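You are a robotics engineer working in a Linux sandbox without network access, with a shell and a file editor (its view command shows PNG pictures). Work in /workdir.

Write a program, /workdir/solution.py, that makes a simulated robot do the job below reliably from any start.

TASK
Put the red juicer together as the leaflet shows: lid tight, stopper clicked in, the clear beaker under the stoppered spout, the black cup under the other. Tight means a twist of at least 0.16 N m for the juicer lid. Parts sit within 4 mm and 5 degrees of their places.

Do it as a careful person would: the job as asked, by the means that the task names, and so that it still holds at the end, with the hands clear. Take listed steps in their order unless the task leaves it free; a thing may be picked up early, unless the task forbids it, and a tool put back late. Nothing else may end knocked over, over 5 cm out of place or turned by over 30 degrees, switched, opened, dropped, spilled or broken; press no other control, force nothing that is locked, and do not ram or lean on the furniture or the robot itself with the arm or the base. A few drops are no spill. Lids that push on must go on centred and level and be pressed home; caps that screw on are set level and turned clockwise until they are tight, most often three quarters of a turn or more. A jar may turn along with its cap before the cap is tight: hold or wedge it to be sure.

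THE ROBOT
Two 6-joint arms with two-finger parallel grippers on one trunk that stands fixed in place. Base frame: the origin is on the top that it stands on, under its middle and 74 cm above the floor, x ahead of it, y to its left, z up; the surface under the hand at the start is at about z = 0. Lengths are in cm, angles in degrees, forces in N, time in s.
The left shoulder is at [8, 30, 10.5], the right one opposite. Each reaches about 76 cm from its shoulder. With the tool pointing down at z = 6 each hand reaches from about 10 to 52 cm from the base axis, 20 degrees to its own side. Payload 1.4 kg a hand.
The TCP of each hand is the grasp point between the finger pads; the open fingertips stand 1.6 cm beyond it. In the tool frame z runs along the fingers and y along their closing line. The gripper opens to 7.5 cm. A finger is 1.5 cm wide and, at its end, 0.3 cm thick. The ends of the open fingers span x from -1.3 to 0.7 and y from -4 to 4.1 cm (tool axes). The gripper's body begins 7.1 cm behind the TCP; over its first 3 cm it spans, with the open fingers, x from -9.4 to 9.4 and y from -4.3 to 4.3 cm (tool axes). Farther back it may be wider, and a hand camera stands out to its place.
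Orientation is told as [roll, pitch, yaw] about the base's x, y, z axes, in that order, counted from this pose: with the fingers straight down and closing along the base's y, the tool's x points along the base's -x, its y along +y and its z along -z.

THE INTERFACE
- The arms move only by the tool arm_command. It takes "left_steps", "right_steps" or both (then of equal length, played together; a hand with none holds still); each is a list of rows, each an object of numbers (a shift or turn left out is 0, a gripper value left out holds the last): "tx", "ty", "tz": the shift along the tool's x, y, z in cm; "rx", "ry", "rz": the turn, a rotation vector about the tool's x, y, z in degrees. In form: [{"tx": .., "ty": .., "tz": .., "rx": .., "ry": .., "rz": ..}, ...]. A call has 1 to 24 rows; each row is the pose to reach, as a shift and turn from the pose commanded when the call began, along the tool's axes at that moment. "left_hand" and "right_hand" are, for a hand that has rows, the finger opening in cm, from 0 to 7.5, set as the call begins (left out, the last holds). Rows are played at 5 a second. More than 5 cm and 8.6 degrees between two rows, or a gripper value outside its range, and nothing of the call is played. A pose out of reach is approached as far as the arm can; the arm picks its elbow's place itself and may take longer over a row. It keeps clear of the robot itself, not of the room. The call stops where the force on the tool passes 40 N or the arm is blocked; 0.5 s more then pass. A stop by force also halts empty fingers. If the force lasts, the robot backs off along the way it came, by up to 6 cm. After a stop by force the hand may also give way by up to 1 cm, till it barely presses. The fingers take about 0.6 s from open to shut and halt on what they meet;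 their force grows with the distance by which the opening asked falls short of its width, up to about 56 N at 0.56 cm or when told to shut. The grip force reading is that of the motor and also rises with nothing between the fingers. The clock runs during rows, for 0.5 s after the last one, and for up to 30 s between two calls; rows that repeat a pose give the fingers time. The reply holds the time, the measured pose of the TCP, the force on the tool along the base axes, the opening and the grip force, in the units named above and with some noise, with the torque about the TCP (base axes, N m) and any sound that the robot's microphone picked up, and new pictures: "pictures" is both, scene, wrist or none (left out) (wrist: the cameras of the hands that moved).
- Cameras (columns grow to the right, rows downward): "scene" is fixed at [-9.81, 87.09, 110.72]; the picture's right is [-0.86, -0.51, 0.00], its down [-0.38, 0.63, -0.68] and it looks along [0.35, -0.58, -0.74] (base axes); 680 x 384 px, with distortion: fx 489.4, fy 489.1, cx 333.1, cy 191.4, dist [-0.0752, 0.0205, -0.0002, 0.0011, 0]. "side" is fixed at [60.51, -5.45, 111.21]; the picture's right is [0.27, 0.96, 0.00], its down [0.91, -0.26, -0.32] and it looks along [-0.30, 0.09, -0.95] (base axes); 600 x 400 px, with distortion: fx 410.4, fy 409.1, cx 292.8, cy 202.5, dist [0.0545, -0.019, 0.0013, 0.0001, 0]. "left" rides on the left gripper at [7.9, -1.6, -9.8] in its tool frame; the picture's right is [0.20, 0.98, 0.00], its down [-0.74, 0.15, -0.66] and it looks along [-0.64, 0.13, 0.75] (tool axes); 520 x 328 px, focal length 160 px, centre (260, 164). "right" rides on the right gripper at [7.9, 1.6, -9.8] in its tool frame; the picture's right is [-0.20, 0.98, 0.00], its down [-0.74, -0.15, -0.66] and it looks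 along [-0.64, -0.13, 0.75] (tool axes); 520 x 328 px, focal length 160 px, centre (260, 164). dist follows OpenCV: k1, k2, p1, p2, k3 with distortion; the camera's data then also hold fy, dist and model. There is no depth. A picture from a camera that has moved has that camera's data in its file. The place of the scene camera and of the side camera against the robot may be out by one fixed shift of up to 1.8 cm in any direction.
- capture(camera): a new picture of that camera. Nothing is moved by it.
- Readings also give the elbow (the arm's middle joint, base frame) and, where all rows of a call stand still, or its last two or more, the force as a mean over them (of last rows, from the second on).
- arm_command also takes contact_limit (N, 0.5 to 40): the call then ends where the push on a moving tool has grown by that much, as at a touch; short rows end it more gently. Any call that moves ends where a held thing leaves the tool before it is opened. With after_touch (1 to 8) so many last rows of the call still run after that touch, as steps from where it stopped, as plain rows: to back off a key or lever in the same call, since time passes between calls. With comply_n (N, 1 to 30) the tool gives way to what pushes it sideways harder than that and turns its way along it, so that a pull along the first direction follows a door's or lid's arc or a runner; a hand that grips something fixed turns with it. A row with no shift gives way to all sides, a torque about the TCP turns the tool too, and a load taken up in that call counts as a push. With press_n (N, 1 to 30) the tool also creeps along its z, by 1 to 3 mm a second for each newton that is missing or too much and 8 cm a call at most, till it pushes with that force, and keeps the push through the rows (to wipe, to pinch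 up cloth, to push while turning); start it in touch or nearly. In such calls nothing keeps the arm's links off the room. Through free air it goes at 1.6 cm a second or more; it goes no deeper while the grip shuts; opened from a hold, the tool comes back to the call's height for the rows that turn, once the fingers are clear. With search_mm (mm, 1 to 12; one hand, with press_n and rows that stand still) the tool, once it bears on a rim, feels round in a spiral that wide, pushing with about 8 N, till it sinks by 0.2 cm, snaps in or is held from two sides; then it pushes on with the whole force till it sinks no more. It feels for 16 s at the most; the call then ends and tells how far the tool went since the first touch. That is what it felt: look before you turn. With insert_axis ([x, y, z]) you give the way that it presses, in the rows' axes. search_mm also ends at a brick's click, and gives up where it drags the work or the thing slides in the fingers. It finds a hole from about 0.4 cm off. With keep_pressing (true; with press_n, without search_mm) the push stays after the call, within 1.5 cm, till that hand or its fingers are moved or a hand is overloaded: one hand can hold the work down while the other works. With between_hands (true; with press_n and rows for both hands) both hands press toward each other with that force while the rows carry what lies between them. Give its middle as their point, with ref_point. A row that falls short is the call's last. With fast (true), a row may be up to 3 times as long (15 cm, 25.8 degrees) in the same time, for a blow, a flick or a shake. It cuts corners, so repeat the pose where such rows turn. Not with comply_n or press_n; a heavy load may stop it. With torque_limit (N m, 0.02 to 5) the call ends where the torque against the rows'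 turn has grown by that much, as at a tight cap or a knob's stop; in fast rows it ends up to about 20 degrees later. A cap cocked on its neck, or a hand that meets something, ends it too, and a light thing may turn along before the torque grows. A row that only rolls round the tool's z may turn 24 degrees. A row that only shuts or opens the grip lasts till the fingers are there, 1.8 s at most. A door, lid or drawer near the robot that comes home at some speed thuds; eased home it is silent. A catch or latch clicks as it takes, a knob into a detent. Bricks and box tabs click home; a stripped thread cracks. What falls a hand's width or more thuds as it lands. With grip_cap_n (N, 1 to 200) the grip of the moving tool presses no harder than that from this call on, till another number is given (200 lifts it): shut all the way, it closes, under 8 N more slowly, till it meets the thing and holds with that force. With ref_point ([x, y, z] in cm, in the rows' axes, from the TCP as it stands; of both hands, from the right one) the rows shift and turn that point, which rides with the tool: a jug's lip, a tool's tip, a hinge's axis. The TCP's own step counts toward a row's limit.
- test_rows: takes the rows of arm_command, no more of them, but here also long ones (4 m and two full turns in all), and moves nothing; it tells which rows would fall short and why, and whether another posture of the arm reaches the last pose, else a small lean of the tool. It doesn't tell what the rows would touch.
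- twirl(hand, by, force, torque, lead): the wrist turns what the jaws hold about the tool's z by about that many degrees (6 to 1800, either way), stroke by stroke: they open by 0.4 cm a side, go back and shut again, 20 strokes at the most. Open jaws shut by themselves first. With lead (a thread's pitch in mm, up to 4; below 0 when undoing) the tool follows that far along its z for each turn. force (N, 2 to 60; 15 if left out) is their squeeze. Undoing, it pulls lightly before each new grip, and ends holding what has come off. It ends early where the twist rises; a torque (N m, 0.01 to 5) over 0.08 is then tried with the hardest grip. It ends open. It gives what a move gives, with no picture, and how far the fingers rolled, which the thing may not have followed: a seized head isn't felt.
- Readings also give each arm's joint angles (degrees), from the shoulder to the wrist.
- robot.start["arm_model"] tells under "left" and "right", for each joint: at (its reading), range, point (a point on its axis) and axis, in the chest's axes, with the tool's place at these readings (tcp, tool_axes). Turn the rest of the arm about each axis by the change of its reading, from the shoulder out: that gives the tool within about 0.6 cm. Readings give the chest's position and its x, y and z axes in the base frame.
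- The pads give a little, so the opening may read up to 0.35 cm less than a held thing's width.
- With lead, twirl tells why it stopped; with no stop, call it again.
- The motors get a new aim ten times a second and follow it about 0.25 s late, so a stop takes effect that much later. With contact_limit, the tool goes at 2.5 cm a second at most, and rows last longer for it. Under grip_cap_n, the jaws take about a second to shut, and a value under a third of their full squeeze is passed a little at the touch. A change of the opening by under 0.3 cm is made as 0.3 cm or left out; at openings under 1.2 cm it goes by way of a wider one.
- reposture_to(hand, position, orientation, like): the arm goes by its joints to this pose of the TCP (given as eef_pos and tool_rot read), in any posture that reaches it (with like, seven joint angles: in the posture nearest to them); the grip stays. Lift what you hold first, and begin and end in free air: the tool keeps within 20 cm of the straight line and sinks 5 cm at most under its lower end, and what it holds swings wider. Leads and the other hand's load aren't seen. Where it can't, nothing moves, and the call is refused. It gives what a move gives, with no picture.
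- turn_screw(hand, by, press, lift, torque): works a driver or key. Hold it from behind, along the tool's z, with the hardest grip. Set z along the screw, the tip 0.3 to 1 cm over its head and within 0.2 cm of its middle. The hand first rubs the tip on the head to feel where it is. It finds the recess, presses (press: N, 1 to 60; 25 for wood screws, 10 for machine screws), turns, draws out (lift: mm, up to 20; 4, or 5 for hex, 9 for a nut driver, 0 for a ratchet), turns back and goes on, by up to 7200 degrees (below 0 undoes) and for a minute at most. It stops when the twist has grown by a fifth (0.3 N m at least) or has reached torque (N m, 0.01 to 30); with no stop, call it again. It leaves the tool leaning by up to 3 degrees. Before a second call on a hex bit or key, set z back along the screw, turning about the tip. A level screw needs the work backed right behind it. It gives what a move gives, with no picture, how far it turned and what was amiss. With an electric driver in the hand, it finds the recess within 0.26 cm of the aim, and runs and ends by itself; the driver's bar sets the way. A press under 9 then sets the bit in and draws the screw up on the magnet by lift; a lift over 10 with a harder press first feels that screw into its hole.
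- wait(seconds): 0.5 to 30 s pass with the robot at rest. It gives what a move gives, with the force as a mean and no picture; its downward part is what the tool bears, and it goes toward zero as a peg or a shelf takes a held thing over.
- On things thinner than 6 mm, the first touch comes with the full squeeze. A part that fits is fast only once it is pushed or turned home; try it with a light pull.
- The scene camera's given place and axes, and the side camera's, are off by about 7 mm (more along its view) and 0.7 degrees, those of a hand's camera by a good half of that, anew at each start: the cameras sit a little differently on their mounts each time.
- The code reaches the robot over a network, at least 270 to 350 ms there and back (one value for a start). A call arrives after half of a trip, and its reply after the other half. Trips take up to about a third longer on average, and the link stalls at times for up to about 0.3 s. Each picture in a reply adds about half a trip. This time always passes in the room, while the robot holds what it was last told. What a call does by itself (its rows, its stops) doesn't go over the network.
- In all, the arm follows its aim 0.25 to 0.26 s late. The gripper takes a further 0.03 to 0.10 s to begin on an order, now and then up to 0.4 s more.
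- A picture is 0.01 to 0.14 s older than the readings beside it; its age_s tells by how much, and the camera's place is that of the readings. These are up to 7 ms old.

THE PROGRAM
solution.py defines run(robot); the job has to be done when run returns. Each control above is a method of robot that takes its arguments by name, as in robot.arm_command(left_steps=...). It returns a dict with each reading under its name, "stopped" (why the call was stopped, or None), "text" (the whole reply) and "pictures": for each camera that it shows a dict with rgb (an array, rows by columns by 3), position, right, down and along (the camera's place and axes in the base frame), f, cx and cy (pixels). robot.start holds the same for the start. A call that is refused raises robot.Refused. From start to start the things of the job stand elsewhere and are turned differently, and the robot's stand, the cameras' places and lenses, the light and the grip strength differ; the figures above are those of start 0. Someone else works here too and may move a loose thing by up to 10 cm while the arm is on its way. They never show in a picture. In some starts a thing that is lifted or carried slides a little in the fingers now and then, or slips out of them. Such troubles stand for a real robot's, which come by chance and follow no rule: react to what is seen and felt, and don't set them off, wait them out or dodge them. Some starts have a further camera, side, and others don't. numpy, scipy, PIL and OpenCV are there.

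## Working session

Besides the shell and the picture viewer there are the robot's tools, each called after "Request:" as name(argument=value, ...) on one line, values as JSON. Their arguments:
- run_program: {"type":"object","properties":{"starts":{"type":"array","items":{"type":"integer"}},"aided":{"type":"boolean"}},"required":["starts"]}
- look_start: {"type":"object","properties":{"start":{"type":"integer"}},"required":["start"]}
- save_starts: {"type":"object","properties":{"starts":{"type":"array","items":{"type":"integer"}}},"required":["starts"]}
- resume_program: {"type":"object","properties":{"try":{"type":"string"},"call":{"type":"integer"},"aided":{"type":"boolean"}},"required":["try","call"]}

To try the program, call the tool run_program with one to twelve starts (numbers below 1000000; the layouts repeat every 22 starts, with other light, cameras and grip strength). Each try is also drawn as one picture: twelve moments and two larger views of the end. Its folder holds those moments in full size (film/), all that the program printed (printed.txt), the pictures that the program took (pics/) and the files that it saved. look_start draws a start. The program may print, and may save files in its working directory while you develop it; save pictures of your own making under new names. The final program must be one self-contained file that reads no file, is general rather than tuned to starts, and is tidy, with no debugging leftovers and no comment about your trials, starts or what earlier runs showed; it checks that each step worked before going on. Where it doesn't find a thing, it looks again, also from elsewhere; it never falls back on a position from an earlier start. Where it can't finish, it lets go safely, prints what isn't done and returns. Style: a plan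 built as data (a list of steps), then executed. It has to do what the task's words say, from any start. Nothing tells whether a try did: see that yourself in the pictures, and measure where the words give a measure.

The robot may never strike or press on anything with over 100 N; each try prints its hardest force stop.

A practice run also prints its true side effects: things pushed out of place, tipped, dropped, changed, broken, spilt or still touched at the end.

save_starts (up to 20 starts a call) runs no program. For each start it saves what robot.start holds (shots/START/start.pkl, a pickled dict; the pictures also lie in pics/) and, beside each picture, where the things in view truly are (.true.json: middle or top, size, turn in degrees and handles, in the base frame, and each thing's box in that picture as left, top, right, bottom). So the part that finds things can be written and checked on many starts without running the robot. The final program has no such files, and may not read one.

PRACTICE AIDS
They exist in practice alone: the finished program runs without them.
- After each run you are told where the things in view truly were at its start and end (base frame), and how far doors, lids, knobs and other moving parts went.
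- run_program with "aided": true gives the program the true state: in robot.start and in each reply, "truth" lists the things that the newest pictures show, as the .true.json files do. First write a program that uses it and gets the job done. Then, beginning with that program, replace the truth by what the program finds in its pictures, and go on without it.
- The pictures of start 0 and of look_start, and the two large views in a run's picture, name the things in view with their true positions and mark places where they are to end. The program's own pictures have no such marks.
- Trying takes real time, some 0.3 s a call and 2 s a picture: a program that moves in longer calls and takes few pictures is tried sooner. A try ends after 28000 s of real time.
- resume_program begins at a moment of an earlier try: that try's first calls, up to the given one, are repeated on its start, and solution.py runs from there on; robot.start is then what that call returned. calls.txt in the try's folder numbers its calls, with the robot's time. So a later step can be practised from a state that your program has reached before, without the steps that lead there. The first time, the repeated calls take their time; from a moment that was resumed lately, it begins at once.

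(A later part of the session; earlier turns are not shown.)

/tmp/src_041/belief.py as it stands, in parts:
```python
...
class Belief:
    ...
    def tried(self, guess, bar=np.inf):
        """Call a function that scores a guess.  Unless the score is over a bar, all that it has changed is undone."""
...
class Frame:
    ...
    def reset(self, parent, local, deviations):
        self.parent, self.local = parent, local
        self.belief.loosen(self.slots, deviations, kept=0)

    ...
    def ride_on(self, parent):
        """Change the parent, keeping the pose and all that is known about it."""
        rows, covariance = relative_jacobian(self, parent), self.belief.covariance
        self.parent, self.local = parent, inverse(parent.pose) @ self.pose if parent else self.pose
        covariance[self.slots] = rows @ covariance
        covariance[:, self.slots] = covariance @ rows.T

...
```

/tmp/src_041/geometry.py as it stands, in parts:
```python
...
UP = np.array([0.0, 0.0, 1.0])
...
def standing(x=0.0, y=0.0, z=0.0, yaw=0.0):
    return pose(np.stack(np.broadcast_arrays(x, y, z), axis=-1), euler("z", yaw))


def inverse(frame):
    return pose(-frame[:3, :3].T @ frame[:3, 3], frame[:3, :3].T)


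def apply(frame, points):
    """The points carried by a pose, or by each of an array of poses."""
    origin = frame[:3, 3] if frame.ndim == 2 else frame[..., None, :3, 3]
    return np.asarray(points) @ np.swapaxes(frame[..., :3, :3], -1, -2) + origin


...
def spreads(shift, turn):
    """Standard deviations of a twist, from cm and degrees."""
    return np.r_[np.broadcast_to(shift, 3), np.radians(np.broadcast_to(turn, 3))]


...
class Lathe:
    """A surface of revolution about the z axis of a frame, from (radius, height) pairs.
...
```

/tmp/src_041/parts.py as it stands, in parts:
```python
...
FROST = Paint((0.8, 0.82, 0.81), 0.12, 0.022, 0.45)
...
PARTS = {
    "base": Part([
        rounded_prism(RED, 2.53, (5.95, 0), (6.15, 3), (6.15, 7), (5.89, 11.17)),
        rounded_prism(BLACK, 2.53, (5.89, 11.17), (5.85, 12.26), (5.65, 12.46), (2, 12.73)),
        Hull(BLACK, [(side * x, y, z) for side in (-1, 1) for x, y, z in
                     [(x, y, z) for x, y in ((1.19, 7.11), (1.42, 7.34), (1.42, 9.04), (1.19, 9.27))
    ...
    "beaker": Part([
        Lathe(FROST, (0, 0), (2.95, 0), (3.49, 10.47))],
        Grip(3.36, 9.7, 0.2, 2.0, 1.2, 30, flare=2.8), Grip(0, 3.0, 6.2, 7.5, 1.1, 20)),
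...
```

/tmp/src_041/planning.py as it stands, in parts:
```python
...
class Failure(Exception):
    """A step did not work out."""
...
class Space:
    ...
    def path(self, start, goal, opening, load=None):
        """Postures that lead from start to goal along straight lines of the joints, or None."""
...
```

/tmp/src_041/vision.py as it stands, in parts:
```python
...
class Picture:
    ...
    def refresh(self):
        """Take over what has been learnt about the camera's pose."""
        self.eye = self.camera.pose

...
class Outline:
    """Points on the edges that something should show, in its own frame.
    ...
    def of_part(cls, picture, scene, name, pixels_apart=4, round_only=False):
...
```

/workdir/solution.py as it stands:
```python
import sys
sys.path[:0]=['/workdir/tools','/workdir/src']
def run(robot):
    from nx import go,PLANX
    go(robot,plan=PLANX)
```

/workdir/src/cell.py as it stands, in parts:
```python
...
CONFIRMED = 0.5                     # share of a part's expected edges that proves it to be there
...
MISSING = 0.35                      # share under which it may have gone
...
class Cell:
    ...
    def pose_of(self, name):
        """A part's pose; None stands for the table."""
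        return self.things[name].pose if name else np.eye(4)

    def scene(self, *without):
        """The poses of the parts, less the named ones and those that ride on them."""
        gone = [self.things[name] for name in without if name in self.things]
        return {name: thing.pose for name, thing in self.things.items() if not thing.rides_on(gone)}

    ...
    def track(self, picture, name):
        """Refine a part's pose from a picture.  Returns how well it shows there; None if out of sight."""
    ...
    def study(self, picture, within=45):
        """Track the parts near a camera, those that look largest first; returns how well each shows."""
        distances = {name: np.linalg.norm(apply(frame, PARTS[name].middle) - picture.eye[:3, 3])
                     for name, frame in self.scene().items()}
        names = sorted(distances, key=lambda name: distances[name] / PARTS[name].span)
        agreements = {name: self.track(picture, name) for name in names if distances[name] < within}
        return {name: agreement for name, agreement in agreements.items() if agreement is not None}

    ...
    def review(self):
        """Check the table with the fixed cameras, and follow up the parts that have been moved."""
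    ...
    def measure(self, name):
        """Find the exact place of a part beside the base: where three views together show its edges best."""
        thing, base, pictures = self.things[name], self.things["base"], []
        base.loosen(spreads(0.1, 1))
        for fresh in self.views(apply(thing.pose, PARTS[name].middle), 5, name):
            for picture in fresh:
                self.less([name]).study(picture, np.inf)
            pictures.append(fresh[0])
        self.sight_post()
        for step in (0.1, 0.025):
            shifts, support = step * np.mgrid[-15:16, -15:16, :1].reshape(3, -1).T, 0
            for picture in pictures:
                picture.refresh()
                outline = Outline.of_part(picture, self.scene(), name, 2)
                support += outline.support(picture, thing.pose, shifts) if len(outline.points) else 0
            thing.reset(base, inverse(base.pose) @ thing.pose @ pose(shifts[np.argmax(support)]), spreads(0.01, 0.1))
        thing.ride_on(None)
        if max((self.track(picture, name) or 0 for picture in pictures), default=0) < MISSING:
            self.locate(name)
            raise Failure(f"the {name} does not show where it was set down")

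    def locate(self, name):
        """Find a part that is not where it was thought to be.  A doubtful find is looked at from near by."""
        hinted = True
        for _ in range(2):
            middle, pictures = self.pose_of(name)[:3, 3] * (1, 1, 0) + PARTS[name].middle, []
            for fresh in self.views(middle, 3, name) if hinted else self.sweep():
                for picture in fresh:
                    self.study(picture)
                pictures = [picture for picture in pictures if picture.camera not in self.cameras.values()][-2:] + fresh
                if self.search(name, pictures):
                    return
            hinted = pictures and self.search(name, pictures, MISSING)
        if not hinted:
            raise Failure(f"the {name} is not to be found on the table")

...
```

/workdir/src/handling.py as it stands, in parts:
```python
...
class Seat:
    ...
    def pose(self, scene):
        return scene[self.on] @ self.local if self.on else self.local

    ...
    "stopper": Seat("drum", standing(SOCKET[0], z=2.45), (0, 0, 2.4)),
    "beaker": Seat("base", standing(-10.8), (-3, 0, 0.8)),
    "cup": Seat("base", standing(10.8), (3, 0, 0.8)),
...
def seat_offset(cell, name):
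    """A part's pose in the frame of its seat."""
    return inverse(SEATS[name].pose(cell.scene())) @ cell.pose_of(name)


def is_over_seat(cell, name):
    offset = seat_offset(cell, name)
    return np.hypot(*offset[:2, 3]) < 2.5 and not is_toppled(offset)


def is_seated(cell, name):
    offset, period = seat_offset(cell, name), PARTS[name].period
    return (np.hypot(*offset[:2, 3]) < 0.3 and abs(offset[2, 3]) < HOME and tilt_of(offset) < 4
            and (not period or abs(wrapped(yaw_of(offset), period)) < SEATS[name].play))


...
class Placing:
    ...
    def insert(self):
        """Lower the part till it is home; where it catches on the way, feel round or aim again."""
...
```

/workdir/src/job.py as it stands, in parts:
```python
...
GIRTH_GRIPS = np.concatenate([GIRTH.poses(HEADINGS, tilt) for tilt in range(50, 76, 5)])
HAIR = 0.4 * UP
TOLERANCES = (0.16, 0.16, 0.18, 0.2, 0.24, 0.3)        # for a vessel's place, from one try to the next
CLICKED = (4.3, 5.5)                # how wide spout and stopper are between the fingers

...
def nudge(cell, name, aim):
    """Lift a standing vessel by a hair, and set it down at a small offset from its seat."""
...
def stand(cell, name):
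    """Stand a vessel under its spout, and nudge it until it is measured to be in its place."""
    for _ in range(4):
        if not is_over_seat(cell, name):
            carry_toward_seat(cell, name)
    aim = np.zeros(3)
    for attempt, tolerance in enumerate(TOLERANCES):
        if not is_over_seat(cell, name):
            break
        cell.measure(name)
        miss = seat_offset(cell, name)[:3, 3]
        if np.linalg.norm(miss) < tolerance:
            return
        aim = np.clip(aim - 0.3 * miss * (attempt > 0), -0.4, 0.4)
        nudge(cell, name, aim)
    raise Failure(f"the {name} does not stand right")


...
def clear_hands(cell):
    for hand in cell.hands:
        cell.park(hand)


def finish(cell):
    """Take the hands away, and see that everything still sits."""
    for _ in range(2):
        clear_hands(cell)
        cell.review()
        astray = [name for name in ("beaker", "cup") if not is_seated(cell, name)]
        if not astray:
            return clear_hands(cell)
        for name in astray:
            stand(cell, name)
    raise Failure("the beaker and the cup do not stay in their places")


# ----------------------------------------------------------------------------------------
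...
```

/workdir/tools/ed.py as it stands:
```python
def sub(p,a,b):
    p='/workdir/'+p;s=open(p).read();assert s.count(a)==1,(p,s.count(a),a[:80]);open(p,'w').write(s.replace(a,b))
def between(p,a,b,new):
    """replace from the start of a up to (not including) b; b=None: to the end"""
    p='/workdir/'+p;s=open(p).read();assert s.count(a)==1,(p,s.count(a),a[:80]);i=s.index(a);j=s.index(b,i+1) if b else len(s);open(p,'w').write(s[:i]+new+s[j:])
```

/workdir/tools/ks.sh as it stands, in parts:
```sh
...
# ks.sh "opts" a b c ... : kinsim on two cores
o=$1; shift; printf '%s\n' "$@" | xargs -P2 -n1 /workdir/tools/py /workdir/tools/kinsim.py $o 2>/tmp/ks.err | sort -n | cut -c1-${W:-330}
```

```bash
cd /workdir; cat > /tmp/e1.py <<'E'
import sys; sys.path.insert(0,'/workdir/tools')
from ed import *
sub('src/parts.py','Lathe(FROST, (0, 0), (2.95, 0), (3.49, 10.47))','Lathe(FROST, (0, 0), (3.0, 0), (3.51, 10.46))')
sub('src/handling.py','standing(-10.8), (-3','standing(-10.85), (-3')
sub('src/cell.py','where three views together show','where several views together show')
between('src/cell.py','        for step in (0.1, 0.025):','    def locate(','''        for step in (0.1, 0.04):
            shifts = step * np.mgrid[-15:16, -15:16, :1].reshape(3, -1).T
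            support = np.zeros(len(shifts))
            for picture in pictures:
                picture.refresh()
                outline = Outline.of_part(picture, self.scene(), name, 2)
                support += outline.support(picture, thing.pose, shifts) if len(outline.points) else 0
            best = np.average(shifts, axis=0, weights=np.exp((support - support.max()) / 4))
            thing.reset(base, inverse(base.pose) @ thing.pose @ pose(best), spreads(0.01, 0.1))
        thing.ride_on(None)
        if max((self.track(picture, name) or 0 for picture in pictures[-2:]), default=0) < MISSING:
            self.locate(name)
            raise Failure(f"the {name} does not show where it was set down")

    def verify(self, name):
        """See from near by that a loose part still stands where it did, or else find it."""
        views = self.views(apply(self.pose_of(name), PARTS[name].middle), 2, name)
        if not any(self.study(fresh[0]).get(name, 0) > CONFIRMED for fresh in views):
            self.locate(name)

''')
sub('src/job.py','(0.16, 0.16, 0.18, 0.2, 0.24, 0.3)        #','(0.16, 0.16, 0.18, 0.18, 0.2, 0.22, 0.25)     #')
between('src/job.py','    aim = np.zeros(3)\n    for attempt','    raise Failure(f"the {name} does not stand right")','''    aim, slips = np.zeros(3), []
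    for attempt, tolerance in enumerate(TOLERANCES):
        if not is_over_seat(cell, name):
            break
        cell.measure(name)
        miss = seat_offset(cell, name)[:3, 3]
        if np.linalg.norm(miss) < tolerance:
            return
        if attempt:
            slips.append(np.clip(miss - aim, -0.5, 0.5))
            aim = -sum(slips) / (len(slips) + 3)
        nudge(cell, name, aim)
''')
between('src/job.py','def finish(cell):','    raise Failure("the beaker and the cup do not stay','''def finish(cell):
    """See that the vessels are still in their places, and take the hands away."""
    for _ in range(3):
        for name in VESSELS:
            cell.verify(name)
        clear_hands(cell)
        cell.review()
        astray = [name for name in VESSELS if not is_seated(cell, name)]
        if not astray:
            return clear_hands(cell)
        for name in astray:
            stand(cell, name)
''')
sub('src/job.py','HAIR = 0.4 * UP\n','HAIR = 0.4 * UP\nVESSELS = ("beaker", "cup")\n')
E
cat tools/ed.py; tools/py /tmp/e1.py; sed -n '/def measure/,/def locate/p' src/cell.py; sed -n '/^def stand(/,/^def arc/p;/^def finish(/,/^# ---/p' src/job.py; cat tools/ks.sh
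```

```text
def sub(p,a,b):
    p='/workdir/'+p;s=open(p).read();assert s.count(a)==1,(p,s.count(a),a[:80]);open(p,'w').write(s.replace(a,b))
def between(p,a,b,new):
    """replace from the start of a up to (not including) b; b=None: to the end"""
    p='/workdir/'+p;s=open(p).read();assert s.count(a)==1,(p,s.count(a),a[:80]);i=s.index(a);j=s.index(b,i+1) if b else len(s);open(p,'w').write(s[:i]+new+s[j:])
    def measure(self, name):
        """Find the exact place of a part beside the base: where several views together show its edges best."""
        thing, base, pictures = self.things[name], self.things["base"], []
        base.loosen(spreads(0.1, 1))
        for fresh in self.views(apply(thing.pose, PARTS[name].middle), 5, name):
            for picture in fresh:
                self.less([name]).study(picture, np.inf)
            pictures.append(fresh[0])
        self.sight_post()
        for step in (0.1, 0.04):
            shifts = step * np.mgrid[-15:16, -15:16, :1].reshape(3, -1).T
            support = np.zeros(len(shifts))
            for picture in pictures:
                picture.refresh()
                outline = Outline.of_part(picture, self.scene(), name, 2)
                support += outline.support(picture, thing.pose, shifts) if len(outline.points) else 0
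            best = np.average(shifts, axis=0, weights=np.exp((support - support.max()) / 4))
            thing.reset(base, inverse(base.pose) @ thing.pose @ pose(best), spreads(0.01, 0.1))
        thing.ride_on(None)
        if max((self.track(picture, name) or 0 for picture in pictures[-2:]), default=0) < MISSING:
            self.locate(name)
            raise Failure(f"the {name} does not show where it was set down")

    def verify(self, name):
        """See from near by that a loose part still stands where it did, or else find it."""
        views = self.views(apply(self.pose_of(name), PARTS[name].middle), 2, name)
        if not any(self.study(fresh[0]).get(name, 0) > CONFIRMED for fresh in views):
            self.locate(name)

    def locate(self, name):
def stand(cell, name):
    """Stand a vessel under its spout, and nudge it until it is measured to be in its place."""
    for _ in range(4):
        if not is_over_seat(cell, name):
            carry_toward_seat(cell, name)
    aim, slips = np.zeros(3), []
    for attempt, tolerance in enumerate(TOLERANCES):
        if not is_over_seat(cell, name):
            break
        cell.measure(name)
        miss = seat_offset(cell, name)[:3, 3]
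        if np.linalg.norm(miss) < tolerance:
            return
        if attempt:
            slips.append(np.clip(miss - aim, -0.5, 0.5))
            aim = -sum(slips) / (len(slips) + 3)
        nudge(cell, name, aim)
    raise Failure(f"the {name} does not stand right")


def arc(frame, grip, start, end):
def finish(cell):
    """See that the vessels are still in their places, and take the hands away."""
    for _ in range(3):
        for name in VESSELS:
            cell.verify(name)
        clear_hands(cell)
        cell.review()
        astray = [name for name in VESSELS if not is_seated(cell, name)]
        if not astray:
            return clear_hands(cell)
        for name in astray:
            stand(cell, name)
    raise Failure("the beaker and the cup do not stay in their places")


# ----------------------------------------------------------------------------------------
#!/bin/bash
# ks.sh "opts" a b c ... : kinsim on two cores
o=$1; shift; printf '%s\n' "$@" | xargs -P2 -n1 /workdir/tools/py /workdir/tools/kinsim.py $o 2>/tmp/ks.err | sort -n | cut -c1-${W:-330}
```

```bash
cd /workdir; cat > /tmp/e2.py <<'E'
import sys; sys.path.insert(0,'/workdir/tools')
from ed import *
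sub('src/cell.py','''        if max((self.track(picture, name) or 0 for picture in pictures[-2:]), default=0) < MISSING:
''','''        if self.belief.tried(lambda: max([0] + [self.track(last, name) or 0 for last in pictures[-2:]])) < MISSING:
''')
E
tools/py /tmp/e2.py; cat tools/kinsim.py | head -90
```

```text
"""Kinematic play-through of the real job code, with paths: kinsim.py [-v] [-m seed] layout|RUN:step ..."""
import os
for k in('OPENBLAS_NUM_THREADS','OMP_NUM_THREADS'): os.environ[k]='1'
from dev import *
import job,handling,hands,cell as cellmod,io,contextlib,traceback
from job import *
class Proxy: pass
class U(pickle.Unpickler):
    def find_class(s,m,n): return Proxy if n=='Proxy' else super().find_class(m,n)
def layout(k):
    fs=[f for f in sorted(glob.glob('/workdir/runs/02[1-9]_start*/ck1.pkl')+glob.glob('/workdir/runs/0[3-9]*_start*/ck1.pkl')) if int(f.split('start')[1].split('/')[0])%22==k]
    return fs
def loadck(f):
    c=U(open(f,'rb')).load();c.__dict__.setdefault('screwed',0)
    for h in c.hands: h.__dict__.setdefault('mishaps',[])
    P=c.clutter.data;A=np.vstack([h.spheres(mirrored(PARKED,h.side)) for h in c.hands]);c.clutter=cKDTree(P[((cdist(P,A[:,:3])-A[:,3]).min(1)>4.5)&(cdist(P[:,:2],[(8,30),(8,-30)]).min(1)>12)])
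    return c
def fm(a,n=0): return '('+' '.join('%.*f'%(n,x) for x in np.ravel(a))+')'
LOG=[];V=False
def log(s):
    LOG.append(s)
    if V: print(s,file=sys.stderr,flush=True)
def command(h,readings,origin,opening=None,**o):
    r=h.aim@inverse(origin)@np.array(readings)[-1];h.tool.reading=h.aim=pose(r[:3,3],rotation(turn_of(r)))
    if opening is not None: h.opening=opening
    return False
def fake():
    Hand.command=command
    Cell.look=lambda c,h,n=None:set(c.things);Cell.review=lambda c:None
    def squeeze(h,g,n): h.opening=g.width
    def inspect(c,h,n,gs): c.put(n,*gs[0])
    handling.squeeze=job.squeeze=squeeze;handling.inspect=job.inspect=inspect
    def insert(p): p.hand.glide(p.tool(max(p.floor(),0)*UP))
    Placing.insert=Placing.set_down=insert;job.TOLERANCES=(-1,.3,.3);Cell.measure=lambda c,n:None;Placing.aim_again=lambda p,r:None
    sk=[0,6]
    def skew(c):
        for f in c.views(apply(c.pose_of('wiper'),PARTS['wiper'].middle),1,'wiper'): pass
        return sk.pop() if sk else 0
    job.wiper_skew=skew;Cell.hand_picture=lambda c,h,lasting=False:None;Cell.fixed_pictures=lambda c:[]
    def wind(h): return 1
    job.wind_up=wind
    sf=Hand.set_fingers
    def setf(h,o,force=200):
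        sf(h,o,force)
        if o==0: h.opening=4.8;h.sounds='snap'
    Hand.set_fingers=setf
    fo=Hand.follow
    def follow(h,poses,**o):
        fo(h,poses);return 'torque_limit' in o and C.screwed>200
    Hand.follow=follow
    tr=handling.transfer
    def transfer(c,n,h,g,s):
        log('%s:%s%.0f%s'%(n[:3],h.side[0],180-tilt_of(g),'' if s.on else '>'+fm(s.local[:2,3])));tr(c,n,h,g,s)
    handling.transfer=job.transfer=transfer
    bt=job.best_course
    def best_course(c):
        t0=time.process_time();r=bt(c);log('stay' if r is None else 'move%d%s(t%.0f)'%(sum(wrapped(yaw_of(b)-yaw_of(a)) for a,b in zip(r,r[1:])),fm((r[-1]-r[0])[:2,3]),time.process_time()-t0));return r
    job.best_course=best_course
    pa=Space.path
    def path(sp,*a):
        t0=time.process_time();r=pa(sp,*a);t=time.process_time()-t0
        if r is None: pickle.dump((sp,a),open('/tmp/nopath_%s.pkl'%TAG,'wb'));log('NOPATH')
        elif t>2: log('~%.0f'%t)
        return r
    Space.path=path
def play(c,first=1):
    global C;C=c;LOG.clear();t0=time.process_time();res='ok'
    for k,step in list(enumerate(job.PLAN))[first:]:
        out=io.StringIO();pickle.dump(c,open('/tmp/ks_%s_%d.pkl'%(TAG,k),'wb'))
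        with contextlib.redirect_stdout(out): ok=job.carry_out(c,*step)
        for l in dict.fromkeys(out.getvalue().splitlines()): log('['+l.split(': ')[-1]+']')
        if not ok: res='FAIL%d'%k;break
    return '%s t%.0f '%(res,time.process_time()-t0)+' '.join(LOG)
def shake(c,seed):
    """move the base and two parts a little, as another start's estimate or a co-worker would"""
    rng=np.random.default_rng(seed)
    for n in rng.choice([n for n in c.things if n!='base'],2,replace=False):
        for _ in range(50):
            F=shifted(c.pose_of(n),np.r_[rng.uniform(-7,7,2),0])@standing(yaw=rng.uniform(-20,20));P=apply(F,PARTS[n].skin)
            others=np.vstack([apply(f,PARTS[m].skin) for m,f in c.scene(n).items()]+[c.clutter.data]+[h.tool.chain.column[:,:3]+(5,0,0) for h in c.hands])
            if cKDTree(others[:,:2]).query(P[:,:2])[0].min()>2.5 and 12<F[0,3]<54: c.put(n,None,F,SNUG);break
    c.put('base',None,twisted(c.pose_of('base'),np.r_[rng.normal(size=2)*.3,0,0,0,rng.normal()*.02]),SNUG)
if __name__=='__main__':
    fake();args=sys.argv[1:];seed=None
    if '-v' in args: V=True;args.remove('-v')
    if '-m' in args: i=args.index('-m');seed=int(args[i+1]);del args[i:i+2]
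    for a in args:
        TAG=a.replace(':','_').replace('/','')
        try:
            if ':' in a: run,k=a.split(':');c=loadck('/workdir/runs/%s/ck%s.pkl'%(run,k));k=int(k)
```

```bash
cd /workdir; sed -i 's/Cell.review=lambda c:None/Cell.review=lambda c:None;Cell.study=lambda c,p,w=0:{n:1 for n in c.things}/' tools/kinsim.py; time W=200 tools/ks.sh '' 1 2 3 7; cat /tmp/ks.err | tail -5; tools/py tools/build.py; wc solution.py; cp solution.py view/sol_044.py; rm -rf /tmp/src_044; cp -r src /tmp/src_044; rm /tmp/rm_*.pkl
```

```text
1 ok t59 stay dru:l10>(38 32) dru:l45 wip:l35 str:l50 aug:l55 lid:r55 hop:l55 pus:l65 cup:r35>(48 -22) sto:r45 bea:r50 cup:r35>(28 -20) cup:l45 ~18
2 ok t42 move-59(0 0)(t26) stay dru:l55 wip:l50 str:l55 aug:l60 lid:l60 hop:l60 pus:l70 sto:l45 bea:l50 cup:r55
3 ok t46 move-89(0 0)(t18) stay dru:l55 wip:l45 str:l45 aug:l55 lid:l45 hop:l55 pus:l60 sto:r50 bea:l50 ~2 cup:l45 ~4
7 ok t26 stay dru:l45>(36 60) dru:l45 wip:l45 str:l45 aug:l55 lid:l45 hop:l55 pus:l60 sto:l50 bea:l45 cup:r45
dups [] unused ['run'] lines 2664 long 0
  2664  15267 133771 solution.py
real	1m31.601s
user	2m51.247s
sys	0m5.144s
```

Request:
run_program(starts=[244,245,246,247,248,249,250,251,252,253])

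```text
start 244: the program ran to its end; ended at 1364 s after 751 calls; force stops 0; side effects: none; picture: runs/044_start244/film.png
truly, at the start (base frame, cm): juicer base middle [51.7, 10.5, 9.0], turned 10.0 degrees; juicer drum middle [41.2, 42.6, 3.8], turned -72.0 degrees; wiper frame middle [15.6, 47.4, 2.5], turned 171.0 degrees; juicer strainer middle [20.6, 30.8, 3.2], turned 7.0 degrees; auger middle [22.8, -4.1, 3.7], turned -102.0 degrees; hopper middle [20.6, -20.1, 2.6], turned 48.0 degrees; pusher middle [38.9, 10.5, 4.5], turned -114.0 degrees; juice beaker middle [14.4, 7.2, 5.3], turned 25.0 degrees; pulp cup middle [47.5, -25.7, 5.3], turned 155.0 degrees; juicer lid middle [43.7, -8.9, 3.8], turned -78.0 degrees; spout stopper middle [31.1, 17.1, 1.3], turned -9.0 degrees; beet shot bottle middle [37.0, -36.5, 4.1], turned -121.0 degrees; berry shot bottle middle [45.5, -37.0, 4.1], turned -80.0 degrees; carrot shot bottle middle [28.5, -36.0, 4.1], turned -84.0 degrees; melon shot bottle middle [43.0, -44.2, 4.1], turned -113.0 degrees; coconut shot bottle middle [34.0, -44.0, 4.1], turned -117.0 degrees
truly, at the end (base frame, cm): juicer base middle [54.8, 11.5, 9.0], turned -45.0 degrees; juicer drum middle [54.4, 11.4, 16.3], turned -46.0 degrees; wiper frame middle [53.9, 10.5, 15.6], turned 135.0 degrees; juicer strainer middle [53.9, 10.4, 16.3], turned -68.0 degrees; auger middle [53.9, 10.5, 16.8], turned -47.0 degrees; hopper middle [53.9, 10.5, 26.9], turned 85.0 degrees; pusher middle [53.9, 10.4, 25.8], turned -142.0 degrees; juice beaker middle [46.2, 18.2, 5.3], turned 140.0 degrees; pulp cup middle [61.6, 3.0, 5.3], turned -155.0 degrees; juicer lid middle [53.8, 10.5, 22.5], turned 54.0 degrees; spout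 stopper middle [47.3, 17.1, 16.2], turned 35.0 degrees; kale shot bottle middle [26.0, -52.0, 4.1], turned -88.0 degrees; ginger shot bottle middle [26.0, -43.5, 4.1], turned -125.0 degrees; coconut shot bottle middle [34.0, -44.0, 4.1], turned -117.0 degrees; carrot shot bottle middle [28.5, -36.0, 4.1], turned -84.0 degrees; beet shot bottle middle [37.0, -36.5, 4.1], turned -121.0 degrees
Could not stand the beaker under the stoppered spout: the beaker does not show where it was set down.
The juicer is put together.

start 245: the program ran to its end; ended at 1310 s after 698 calls; force stops 0; side effects: none; picture: runs/044_start245/film.png
truly, at the start (base frame, cm): juicer base middle [39.0, 24.1, 9.0], turned 179.0 degrees; juicer drum middle [42.2, 50.3, 3.8], turned -88.0 degrees; wiper frame middle [25.2, 69.8, 2.5], turned 169.0 degrees; juicer strainer middle [24.6, 47.1, 3.2], turned 107.0 degrees; auger middle [22.9, 22.3, 3.7], turned 48.0 degrees; hopper middle [37.5, 5.7, 2.6], turned -129.0 degrees; pusher middle [18.4, 7.7, 4.5], turned -158.0 degrees; juice beaker middle [12.9, 48.8, 5.3], turned -94.0 degrees; pulp cup middle [42.7, -8.6, 5.3], turned 112.0 degrees; juicer lid middle [56.3, 13.3, 3.8], turned -180.0 degrees; spout stopper middle [25.1, -4.2, 1.3], turned -30.0 degrees; beet shot bottle middle [37.0, -26.5, 4.1], turned -121.0 degrees; melon shot bottle middle [43.0, -34.2, 4.1], turned -113.0 degrees; berry shot bottle middle [45.5, -27.0, 4.1], turned -80.0 degrees; coconut shot bottle middle [34.0, -34.0, 4.1], turned -117.0 degrees; carrot shot bottle middle [28.5, -26.0, 4.1], turned -84.0 degrees
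truly, at the end (base frame, cm): juicer base middle [33.8, 28.6, 9.0], turned 85.0 degrees; juicer drum middle [34.1, 28.4, 16.3], turned 86.0 degrees; wiper frame middle [35.3, 28.6, 15.6], turned 86.0 degrees; juicer strainer middle [35.4, 28.6, 16.3], turned 52.0 degrees; auger middle [35.2, 28.5, 16.8], turned 21.0 degrees; hopper middle [35.3, 28.6, 26.9], turned -75.0 degrees; pusher middle [35.3, 28.7, 25.8], turned -63.0 degrees; juice beaker middle [34.4, 17.8, 5.3], turned -136.0 degrees; pulp cup middle [36.3, 39.2, 5.3], turned 129.0 degrees; juicer lid middle [35.3, 28.6, 22.5], turned -75.0 degrees; spout stopper middle [34.6, 19.4, 16.2], turned 16.0 degrees; kale shot bottle middle [26.0, -42.0, 4.1], turned -88.0 degrees; ginger shot bottle middle [26.0, -33.5, 4.1], turned -125.0 degrees; coconut shot bottle middle [34.0, -34.0, 4.1], turned -117.0 degrees; week rack middle [41.0, -52.0, 1.5], turned -90.0 degrees; carrot shot bottle middle [28.5, -26.0, 4.1], turned -84.0 degrees
Could not stand the beaker under the stoppered spout: the left hand lost the beaker.
The juicer is put together.

start 246: the program ran to its end; ended at 561 s after 278 calls; force stops 0; side effects: shot ginger tipped; shot ginger was pushed out of place; juicer lid is still touched; picture: runs/044_start246/film.png
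truly, at the start (base frame, cm): juicer base middle [50.0, -1.0, 9.0], turned 176.0 degrees; juicer drum middle [40.6, 24.7, 3.8], turned -94.0 degrees; wiper frame middle [22.3, 38.7, 2.5], turned 115.0 degrees; juicer strainer middle [30.5, 6.3, 3.2], turned -63.0 degrees; auger middle [28.8, -8.1, 3.7], turned 76.0 degrees; hopper middle [24.4, -24.6, 2.6], turned -83.0 degrees; pusher middle [11.1, -0.1, 4.5], turned -7.0 degrees; juice beaker middle [20.9, 21.2, 5.3], turned 115.0 degrees; pulp cup middle [36.6, -37.5, 5.3], turned -178.0 degrees; juicer lid middle [51.6, -22.2, 3.8], turned -40.0 degrees; spout stopper middle [16.9, -2.1, 1.3], turned -95.0 degrees; beet shot bottle middle [37.0, -46.5, 4.1], turned -121.0 degrees; berry shot bottle middle [45.5, -47.0, 4.1], turned -80.0 degrees; carrot shot bottle middle [28.5, -46.0, 4.1], turned -84.0 degrees; leaflet middle [61.9, 34.0, 13.3], turned -90.0 degrees; melon shot bottle middle [43.0, -54.2, 4.1], turned -113.0 degrees
truly, at the end (base frame, cm): juicer base middle [44.4, 0.1, 9.0], turned 102.0 degrees; juicer drum middle [44.6, -0.2, 16.3], turned 102.0 degrees; wiper frame middle [45.7, 0.1, 15.6], turned 102.0 degrees; juicer strainer middle [45.7, 0.1, 16.3], turned -92.0 degrees; auger middle [45.7, 0.3, 16.8], turned 102.0 degrees; hopper middle [24.4, -24.6, 2.6], turned -83.0 degrees; pusher middle [11.1, -0.1, 4.5], turned -7.0 degrees; juice beaker middle [20.9, 21.2, 5.3], turned 115.0 degrees; pulp cup middle [36.6, -37.5, 5.3], turned -178.0 degrees; juicer lid middle [11.9, -41.6, 3.8], turned 134.0 degrees; spout stopper middle [16.9, -2.1, 1.3], turned -95.0 degrees; carrot shot bottle middle [28.5, -46.0, 4.1], turned -84.0 degrees; coconut shot bottle middle [34.0, -54.0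, 4.1], turned -117.0 degrees; beet shot bottle middle [37.0, -46.5, 4.1], turned -121.0 degrees; kale shot bottle middle [26.0, -62.0, 4.1], turned -88.0 degrees; ginger shot bottle middle [28.5, -58.4, 1.8], turned -153.0 degrees
Could not set the lid on: the right hand lost the lid.
Could not set the lid on: a move of the right hand was refused (row 1 steps farther than a row can; nothing moved).
Could not let go: there is no room to set the lid down.
Could not let go: there is no room to set the lid down.
Could not set the lid on: the left hand has no free way.
Could not let go: there is no room to set the lid down.
Could not let go: there is no room to set the lid down.
Could not set the lid on: the lid has been moved.
Could not set the lid on: no grip takes the lid to its place.
Could not set the lid on: no grip takes the lid to its place.
Not done: set the lid on; screw the lid tight; set the hopper on; put the pusher in; click the stopper in; stand the beaker under the stoppered spout; stand the cup under the other spout; clear the hands and check.

start 247: the program ran to its end; ended at 1011 s after 543 calls; force stops 0; side effects: none; picture: runs/044_start247/film.png
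truly, at the start (base frame, cm): juicer base middle [49.1, -15.8, 9.0], turned -88.0 degrees; juicer drum middle [41.6, 16.7, 3.8], turned -86.0 degrees; wiper frame middle [15.0, 9.9, 2.5], turned 73.0 degrees; juicer strainer middle [19.2, -10.1, 3.2], turned -77.0 degrees; auger middle [16.5, -22.2, 3.7], turned 165.0 degrees; hopper middle [20.3, -41.2, 2.6], turned -177.0 degrees; pusher middle [26.7, -30.6, 4.5], turned 63.0 degrees; juice beaker middle [32.1, -14.0, 5.3], turned 95.0 degrees; pulp cup middle [45.5, -53.5, 5.3], turned -74.0 degrees; juicer lid middle [44.7, -37.7, 3.8], turned 147.0 degrees; spout stopper middle [31.8, -6.2, 1.3], turned -62.0 degrees; ginger shot bottle middle [26.0, -68.5, 4.1], turned -125.0 degrees; carrot shot bottle middle [28.5, -61.0, 4.1], turned -84.0 degrees; kale shot bottle middle [26.0, -77.0, 4.1], turned -88.0 degrees; coconut shot bottle middle [34.0, -69.0, 4.1], turned -117.0 degrees; beet shot bottle middle [37.0, -61.5, 4.1], turned -121.0 degrees
truly, at the end (base frame, cm): juicer base middle [49.1, -15.8, 9.0], turned -90.0 degrees; juicer drum middle [48.8, -15.5, 16.3], turned -91.0 degrees; wiper frame middle [47.8, -15.8, 15.6], turned -91.0 degrees; juicer strainer middle [47.8, -15.7, 16.3], turned -79.0 degrees; auger middle [47.6, -15.9, 16.8], turned 149.0 degrees; hopper middle [47.7, -15.7, 26.9], turned 177.0 degrees; pusher middle [47.7, -15.8, 25.8], turned 121.0 degrees; juice beaker middle [47.6, -5.0, 5.3], turned 143.0 degrees; pulp cup middle [47.5, -26.6, 5.3], turned 20.0 degrees; juicer lid middle [47.7, -15.8, 22.5], turned -62.0 degrees; spout stopper middle [47.8, -6.6, 16.2], turned -51.0 degrees; orange slice middle [25.2, 57.9, 1.7], turned -90.0 degrees; carrot shot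 bottle middle [28.5, -61.0, 4.1], turned -84.0 degrees; pineapple ring middle [33.6, 57.9, 1.7], turned 111.0 degrees; kiwi slice middle [16.8, 57.9, 1.7], turned 178.0 degrees; beet shot bottle middle [37.0, -61.5, 4.1], turned -121.0 degrees
The juicer is put together.

start 248: the program ran to its end; ended at 959 s after 566 calls; force stops 0; side effects: none; picture: runs/044_start248/film.png
truly, at the start (base frame, cm): juicer base middle [43.2, -0.2, 9.0], turned -10.0 degrees; juicer drum middle [40.6, 25.9, 3.8], turned -90.0 degrees; wiper frame middle [22.6, 29.7, 2.5], turned -128.0 degrees; juicer strainer middle [28.5, 1.9, 3.2], turned -91.0 degrees; auger middle [27.8, -9.1, 3.7], turned -116.0 degrees; hopper middle [28.6, -23.4, 2.6], turned -104.0 degrees; pusher middle [14.5, 6.5, 4.5], turned -27.0 degrees; juice beaker middle [26.2, 14.6, 5.3], turned -118.0 degrees; pulp cup middle [41.0, -41.2, 5.3], turned 83.0 degrees; juicer lid middle [53.5, -24.3, 3.8], turned -145.0 degrees; spout stopper middle [14.0, -13.5, 1.3], turned 111.0 degrees; leaflet middle [61.9, 24.0, 13.3], turned -90.0 degrees; beet shot bottle middle [37.0, -56.5, 4.1], turned -121.0 degrees; berry shot bottle middle [45.5, -57.0, 4.1], turned -80.0 degrees; carrot shot bottle middle [28.5, -56.0, 4.1], turned -84.0 degrees; pineapple ring middle [33.6, 62.9, 1.7], turned 111.0 degrees
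truly, at the end (base frame, cm): juicer base middle [43.2, -0.2, 9.0], turned -10.0 degrees; juicer drum middle [42.8, -0.4, 16.3], turned -11.0 degrees; wiper frame middle [43.0, -1.4, 15.6], turned 168.0 degrees; juicer strainer middle [43.0, -1.5, 16.3], turned -73.0 degrees; auger middle [42.9, -1.6, 16.8], turned -74.0 degrees; hopper middle [42.9, -1.5, 26.9], turned -134.0 degrees; pusher middle [42.8, -1.5, 25.8], turned -97.0 degrees; juice beaker middle [32.3, 0.2, 5.3], turned -107.0 degrees; pulp cup middle [53.5, -3.6, 5.3], turned 132.0 degrees; juicer lid middle [42.9, -1.5, 22.5], turned -7.0 degrees; spout stopper middle [33.8, 0.2, 16.2], turned -121.0 degrees; carrot shot bottle middle [28.5, -56.0, 4.1], turned -84.0 degrees; beet shot bottle middle [37.0, -56.5, 4.1], turned -121.0 degrees; ginger shot bottle middle [26.0, -63.5, 4.1], turned -125.0 degrees; coconut shot bottle middle [34.0, -64.0, 4.1], turned -117.0 degrees; orange slice middle [25.2, 62.9, 1.7], turned -90.0 degrees
The juicer is put together.

start 249: the program ran to its end; ended at 1108 s after 503 calls; force stops 0; side effects: none; picture: runs/044_start249/film.png
truly, at the start (base frame, cm): juicer base middle [41.2, 28.5, 9.0], turned -98.0 degrees; juicer drum middle [39.0, 70.8, 3.8], turned 89.0 degrees; wiper frame middle [12.5, 64.1, 2.5], turned -22.0 degrees; juicer strainer middle [36.7, 42.1, 3.2], turned -177.0 degrees; auger middle [13.2, 51.0, 3.7], turned 91.0 degrees; hopper middle [26.6, 2.7, 2.6], turned -1.0 degrees; pusher middle [27.3, 38.5, 4.5], turned -28.0 degrees; juice beaker middle [23.0, 28.7, 5.3], turned -14.0 degrees; pulp cup middle [9.1, 16.2, 5.3], turned 63.0 degrees; juicer lid middle [42.9, 6.0, 3.8], turned -91.0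 degrees; spout stopper middle [20.6, 41.8, 1.3], turned -46.0 degrees; melon shot bottle middle [43.0, -24.2, 4.1], turned -113.0 degrees; coconut shot bottle middle [34.0, -24.0, 4.1], turned -117.0 degrees; beet shot bottle middle [37.0, -16.5, 4.1], turned -121.0 degrees; berry shot bottle middle [45.5, -17.0, 4.1], turned -80.0 degrees; kale shot bottle middle [26.0, -32.0, 4.1], turned -88.0 degrees
truly, at the end (base frame, cm): juicer base middle [41.2, 28.5, 9.0], turned -98.0 degrees; juicer drum middle [20.1, 27.1, 7.7], turned -66.0 degrees; wiper frame middle [19.3, 26.9, 5.9], turned -55.0 degrees; juicer strainer middle [19.2, 26.9, 5.8], turned 97.0 degrees; auger middle [18.8, 26.5, 5.2], turned -66.0 degrees; hopper middle [40.3, 28.6, 15.1], turned 18.0 degrees; pusher middle [27.3, 38.5, 4.5], turned -28.0 degrees; juice beaker middle [13.4, 38.1, 5.3], turned 114.0 degrees; pulp cup middle [9.1, 16.2, 5.3], turned 63.0 degrees; juicer lid middle [14.3, 24.5, 7.1], turned 110.0 degrees; spout stopper middle [20.6, 41.8, 1.3], turned -46.0 degrees; kale shot bottle middle [26.0, -32.0, 4.1], turned -88.0 degrees; week rack middle [41.0, -42.0, 1.5], turned -90.0 degrees; ginger shot bottle middle [26.0, -23.5, 4.1], turned -125.0 degrees; coconut shot bottle middle [34.0, -24.0, 4.1], turned -117.0 degrees; melon shot bottle middle [43.0, -24.2, 4.1], turned -113.0 degrees
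Could not set the hopper on: a move of the left hand was refused (row 1 steps farther than a row can; nothing moved).
Could not set the hopper on: the hopper does not go down.
Could not set the hopper on: the hopper was not felt to bear on anything.
Could not let go: the hopper is not to be found on the table.
Could not set the hopper on: no grip takes the hopper to its place.
Could not set the hopper on: no grip takes the hopper to its place.
Could not set the hopper on: no grip takes the hopper to its place.
Not done: set the hopper on; put the pusher in; click the stopper in; stand the beaker under the stoppered spout; stand the cup under the other spout; clear the hands and check.

start 250: the program ran to its end; ended at 1425 s after 773 calls; force stops 0; side effects: none; picture: runs/044_start250/film.png
truly, at the start (base frame, cm): juicer base middle [43.7, -6.1, 9.0], turned -95.0 degrees; juicer drum middle [42.5, 20.5, 3.8], turned -82.0 degrees; wiper frame middle [23.7, 28.0, 2.5], turned 114.0 degrees; juicer strainer middle [15.9, -6.3, 3.2], turned -140.0 degrees; auger middle [28.7, -4.9, 3.7], turned -14.0 degrees; hopper middle [23.2, -39.1, 2.6], turned 72.0 degrees; pusher middle [42.2, -19.3, 4.5], turned -129.0 degrees; juice beaker middle [24.7, 6.4, 5.3], turned -107.0 degrees; pulp cup middle [27.2, -17.2, 5.3], turned -90.0 degrees; juicer lid middle [55.6, -36.5, 3.8], turned -175.0 degrees; spout stopper middle [36.7, -27.0, 1.3], turned 33.0 degrees; leaflet middle [61.9, 24.0, 13.3], turned -90.0 degrees; beet shot bottle middle [37.0, -56.5, 4.1], turned -121.0 degrees; berry shot bottle middle [45.5, -57.0, 4.1], turned -80.0 degrees; carrot shot bottle middle [28.5, -56.0, 4.1], turned -84.0 degrees; pineapple ring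 middle [33.6, 62.9, 1.7], turned 111.0 degrees
truly, at the end (base frame, cm): juicer base middle [43.7, -6.1, 9.0], turned -95.0 degrees; juicer drum middle [43.4, -5.8, 16.3], turned -96.0 degrees; wiper frame middle [42.5, -5.9, 15.6], turned 85.0 degrees; juicer strainer middle [42.4, -5.8, 16.3], turned 140.0 degrees; auger middle [42.3, -6.0, 16.8], turned -32.0 degrees; hopper middle [42.4, -5.9, 26.9], turned 77.0 degrees; pusher middle [42.4, -6.0, 25.8], turned -143.0 degrees; juice beaker middle [43.1, 4.8, 5.3], turned -131.0 degrees; pulp cup middle [41.2, -16.8, 5.3], turned 64.0 degrees; juicer lid middle [42.3, -5.9, 22.5], turned 5.0 degrees; spout stopper middle [43.3, 3.3, 16.2], turned -124.0 degrees; carrot shot bottle middle [28.5, -56.0, 4.1], turned -84.0 degrees; ginger shot bottle middle [26.0, -63.5, 4.1], turned -125.0 degrees; beet shot bottle middle [37.0, -56.5, 4.1], turned -121.0 degrees; orange slice middle [25.2, 62.9, 1.7], turned -90.0 degrees; kiwi slice middle [16.8, 62.9, 1.7], turned 178.0 degrees
Could not stand the cup under the other spout: the right hand lost the cup.
Could not stand the cup under the other spout: the cup does not show where it was set down.
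Could not stand the cup under the other spout: the cup does not show where it was set down.
The juicer is put together.

start 251: the program ran to its end; ended at 1071 s after 609 calls; force stops 0; side effects: none; picture: runs/044_start251/film.png
truly, at the start (base frame, cm): juicer base middle [40.7, 22.2, 9.0], turned -93.0 degrees; juicer drum middle [42.0, 46.8, 3.8], turned -93.0 degrees; wiper frame middle [13.3, 48.4, 2.5], turned 145.0 degrees; juicer strainer middle [26.6, 17.9, 3.2], turned -93.0 degrees; auger middle [15.2, 12.2, 3.7], turned -6.0 degrees; hopper middle [14.2, -4.7, 2.6], turned -49.0 degrees; pusher middle [31.0, -1.5, 4.5], turned -144.0 degrees; juice beaker middle [24.1, 31.6, 5.3], turned -83.0 degrees; pulp cup middle [24.1, -18.5, 5.3], turned -9.0 degrees; juicer lid middle [53.4, 0.3, 3.8], turned 178.0 degrees; spout stopper middle [26.4, 7.2, 1.3], turned -10.0 degrees; beet shot bottle middle [37.0, -36.5, 4.1], turned -121.0 degrees; berry shot bottle middle [45.5, -37.0, 4.1], turned -80.0 degrees; carrot shot bottle middle [28.5, -36.0, 4.1], turned -84.0 degrees; melon shot bottle middle [43.0, -44.2, 4.1], turned -113.0 degrees; coconut shot bottle middle [34.0, -44.0, 4.1], turned -117.0 degrees
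truly, at the end (base frame, cm): juicer base middle [40.7, 22.2, 9.0], turned -93.0 degrees; juicer drum middle [40.4, 22.6, 16.3], turned -94.0 degrees; wiper frame middle [39.3, 22.4, 15.6], turned 85.0 degrees; juicer strainer middle [39.4, 22.3, 16.3], turned -150.0 degrees; auger middle [39.2, 22.3, 16.8], turned -31.0 degrees; hopper middle [39.3, 22.4, 26.9], turned 38.0 degrees; pusher middle [39.4, 22.5, 25.8], turned -67.0 degrees; juice beaker middle [39.8, 33.1, 5.3], turned -49.0 degrees; pulp cup middle [38.6, 11.4, 5.3], turned -75.0 degrees; juicer lid middle [39.3, 22.4, 22.5], turned -85.0 degrees; spout stopper middle [40.0, 31.6, 16.2], turned -65.0 degrees; kale shot bottle middle [26.0, -52.0, 4.1], turned -88.0 degrees; ginger shot bottle middle [26.0, -43.5, 4.1], turned -125.0 degrees; coconut shot bottle middle [34.0, -44.0, 4.1], turned -117.0 degrees; carrot shot bottle middle [28.5, -36.0, 4.1], turned -84.0 degrees; beet shot bottle middle [37.0, -36.5, 4.1], turned -121.0 degrees
The juicer is put together.

start 252: the program ran to its end; ended at 1232 s after 638 calls; force stops 0; side effects: none; picture: runs/044_start252/film.png
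truly, at the start (base frame, cm): juicer base middle [46.3, 12.0, 9.0], turned 59.0 degrees; juicer drum middle [43.1, 41.9, 3.8], turned -84.0 degrees; wiper frame middle [18.9, 46.2, 2.5], turned 148.0 degrees; juicer strainer middle [23.1, 15.1, 3.2], turned 150.0 degrees; auger middle [20.4, 2.0, 3.7], turned 2.0 degrees; hopper middle [26.4, -24.2, 2.6], turned 52.0 degrees; pusher middle [18.9, -7.4, 4.5], turned -81.0 degrees; juice beaker middle [11.5, 14.3, 5.3], turned 76.0 degrees; pulp cup middle [52.8, -20.2, 5.3], turned 17.0 degrees; juicer lid middle [43.2, -6.7, 3.8], turned 92.0 degrees; spout stopper middle [30.2, -2.8, 1.3], turned 21.0 degrees; beet shot bottle middle [37.0, -36.5, 4.1], turned -121.0 degrees; berry shot bottle middle [45.5, -37.0, 4.1], turned -80.0 degrees; carrot shot bottle middle [28.5, -36.0, 4.1], turned -84.0 degrees; melon shot bottle middle [43.0, -44.2, 4.1], turned -113.0 degrees; coconut shot bottle middle [34.0, -44.0, 4.1], turned -117.0 degrees
truly, at the end (base frame, cm): juicer base middle [45.2, 11.3, 9.0], turned 94.0 degrees; juicer drum middle [45.7, 11.1, 16.3], turned 95.0 degrees; wiper frame middle [46.9, 11.5, 15.6], turned 95.0 degrees; juicer strainer middle [46.9, 11.4, 16.3], turned -148.0 degrees; auger middle [46.7, 11.4, 16.8], turned 36.0 degrees; hopper middle [46.9, 11.5, 26.9], turned 139.0 degrees; pusher middle [46.9, 11.5, 25.8], turned -17.0 degrees; juice beaker middle [47.6, 0.6, 5.3], turned 25.0 degrees; pulp cup middle [46.0, 22.2, 5.3], turned 115.0 degrees; juicer lid middle [46.8, 11.4, 22.5], turned 150.0 degrees; spout stopper middle [47.6, 2.3, 16.2], turned -5.0 degrees; kale shot bottle middle [26.0, -52.0, 4.1], turned -88.0 degrees; ginger shot bottle middle [26.0, -43.5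, 4.1], turned -125.0 degrees; coconut shot bottle middle [34.0, -44.0, 4.1], turned -117.0 degrees; carrot shot bottle middle [28.5, -36.0, 4.1], turned -84.0 degrees; beet shot bottle middle [37.0, -36.5, 4.1], turned -121.0 degrees
Could not click the stopper in: the stopper has been moved.
The juicer is put together.

start 253: the program ran to its end; ended at 1073 s after 591 calls; force stops 0; side effects: none; picture: runs/044_start253/film.png
truly, at the start (base frame, cm): juicer base middle [41.4, 34.0, 9.0], turned -90.0 degrees; juicer drum middle [35.6, 63.8, 3.8], turned 164.0 degrees; wiper frame middle [8.5, 51.9, 2.5], turned 15.0 degrees; juicer strainer middle [21.7, 28.4, 3.2], turned -166.0 degrees; auger middle [26.8, 15.8, 3.7], turned 0.0 degrees; hopper middle [34.1, -4.7, 2.6], turned 90.0 degrees; pusher middle [36.2, 46.2, 4.5], turned -62.0 degrees; juice beaker middle [27.4, 43.2, 5.3], turned 94.0 degrees; pulp cup middle [47.2, -3.0, 5.3], turned 56.0 degrees; juicer lid middle [43.2, 14.3, 3.8], turned 138.0 degrees; spout stopper middle [11.4, 17.4, 1.3], turned 178.0 degrees; melon shot bottle middle [43.0, -24.2, 4.1], turned -113.0 degrees; coconut shot bottle middle [34.0, -24.0, 4.1], turned -117.0 degrees; beet shot bottle middle [37.0, -16.5, 4.1], turned -121.0 degrees; berry shot bottle middle [45.5, -17.0, 4.1], turned -80.0 degrees; kale shot bottle middle [26.0, -32.0, 4.1], turned -88.0 degrees
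truly, at the end (base frame, cm): juicer base middle [41.4, 34.0, 9.0], turned -90.0 degrees; juicer drum middle [41.1, 34.4, 16.3], turned -91.0 degrees; wiper frame middle [40.1, 34.1, 15.6], turned -91.0 degrees; juicer strainer middle [40.1, 34.1, 16.3], turned -97.0 degrees; auger middle [40.0, 34.0, 16.8], turned -38.0 degrees; hopper middle [40.0, 34.1, 26.9], turned 139.0 degrees; pusher middle [40.0, 34.1, 25.8], turned -3.0 degrees; juice beaker middle [39.8, 44.6, 5.3], turned 58.0 degrees; pulp cup middle [39.9, 23.2, 5.3], turned 140.0 degrees; juicer lid middle [40.0, 34.1, 22.5], turned -124.0 degrees; spout stopper middle [40.2, 43.3, 16.2], turned 123.0 degrees; kale shot bottle middle [26.0, -32.0, 4.1], turned -88.0 degrees; week rack middle [41.0, -42.0, 1.5], turned -90.0 degrees; ginger shot bottle middle [26.0, -23.5, 4.1], turned -125.0 degrees; coconut shot bottle middle [34.0, -24.0, 4.1], turned -117.0 degrees; melon shot bottle middle [43.0, -24.2, 4.1], turned -113.0 degrees
Could not stand the beaker under the stoppered spout: the beaker has been moved.
The juicer is put together.
```

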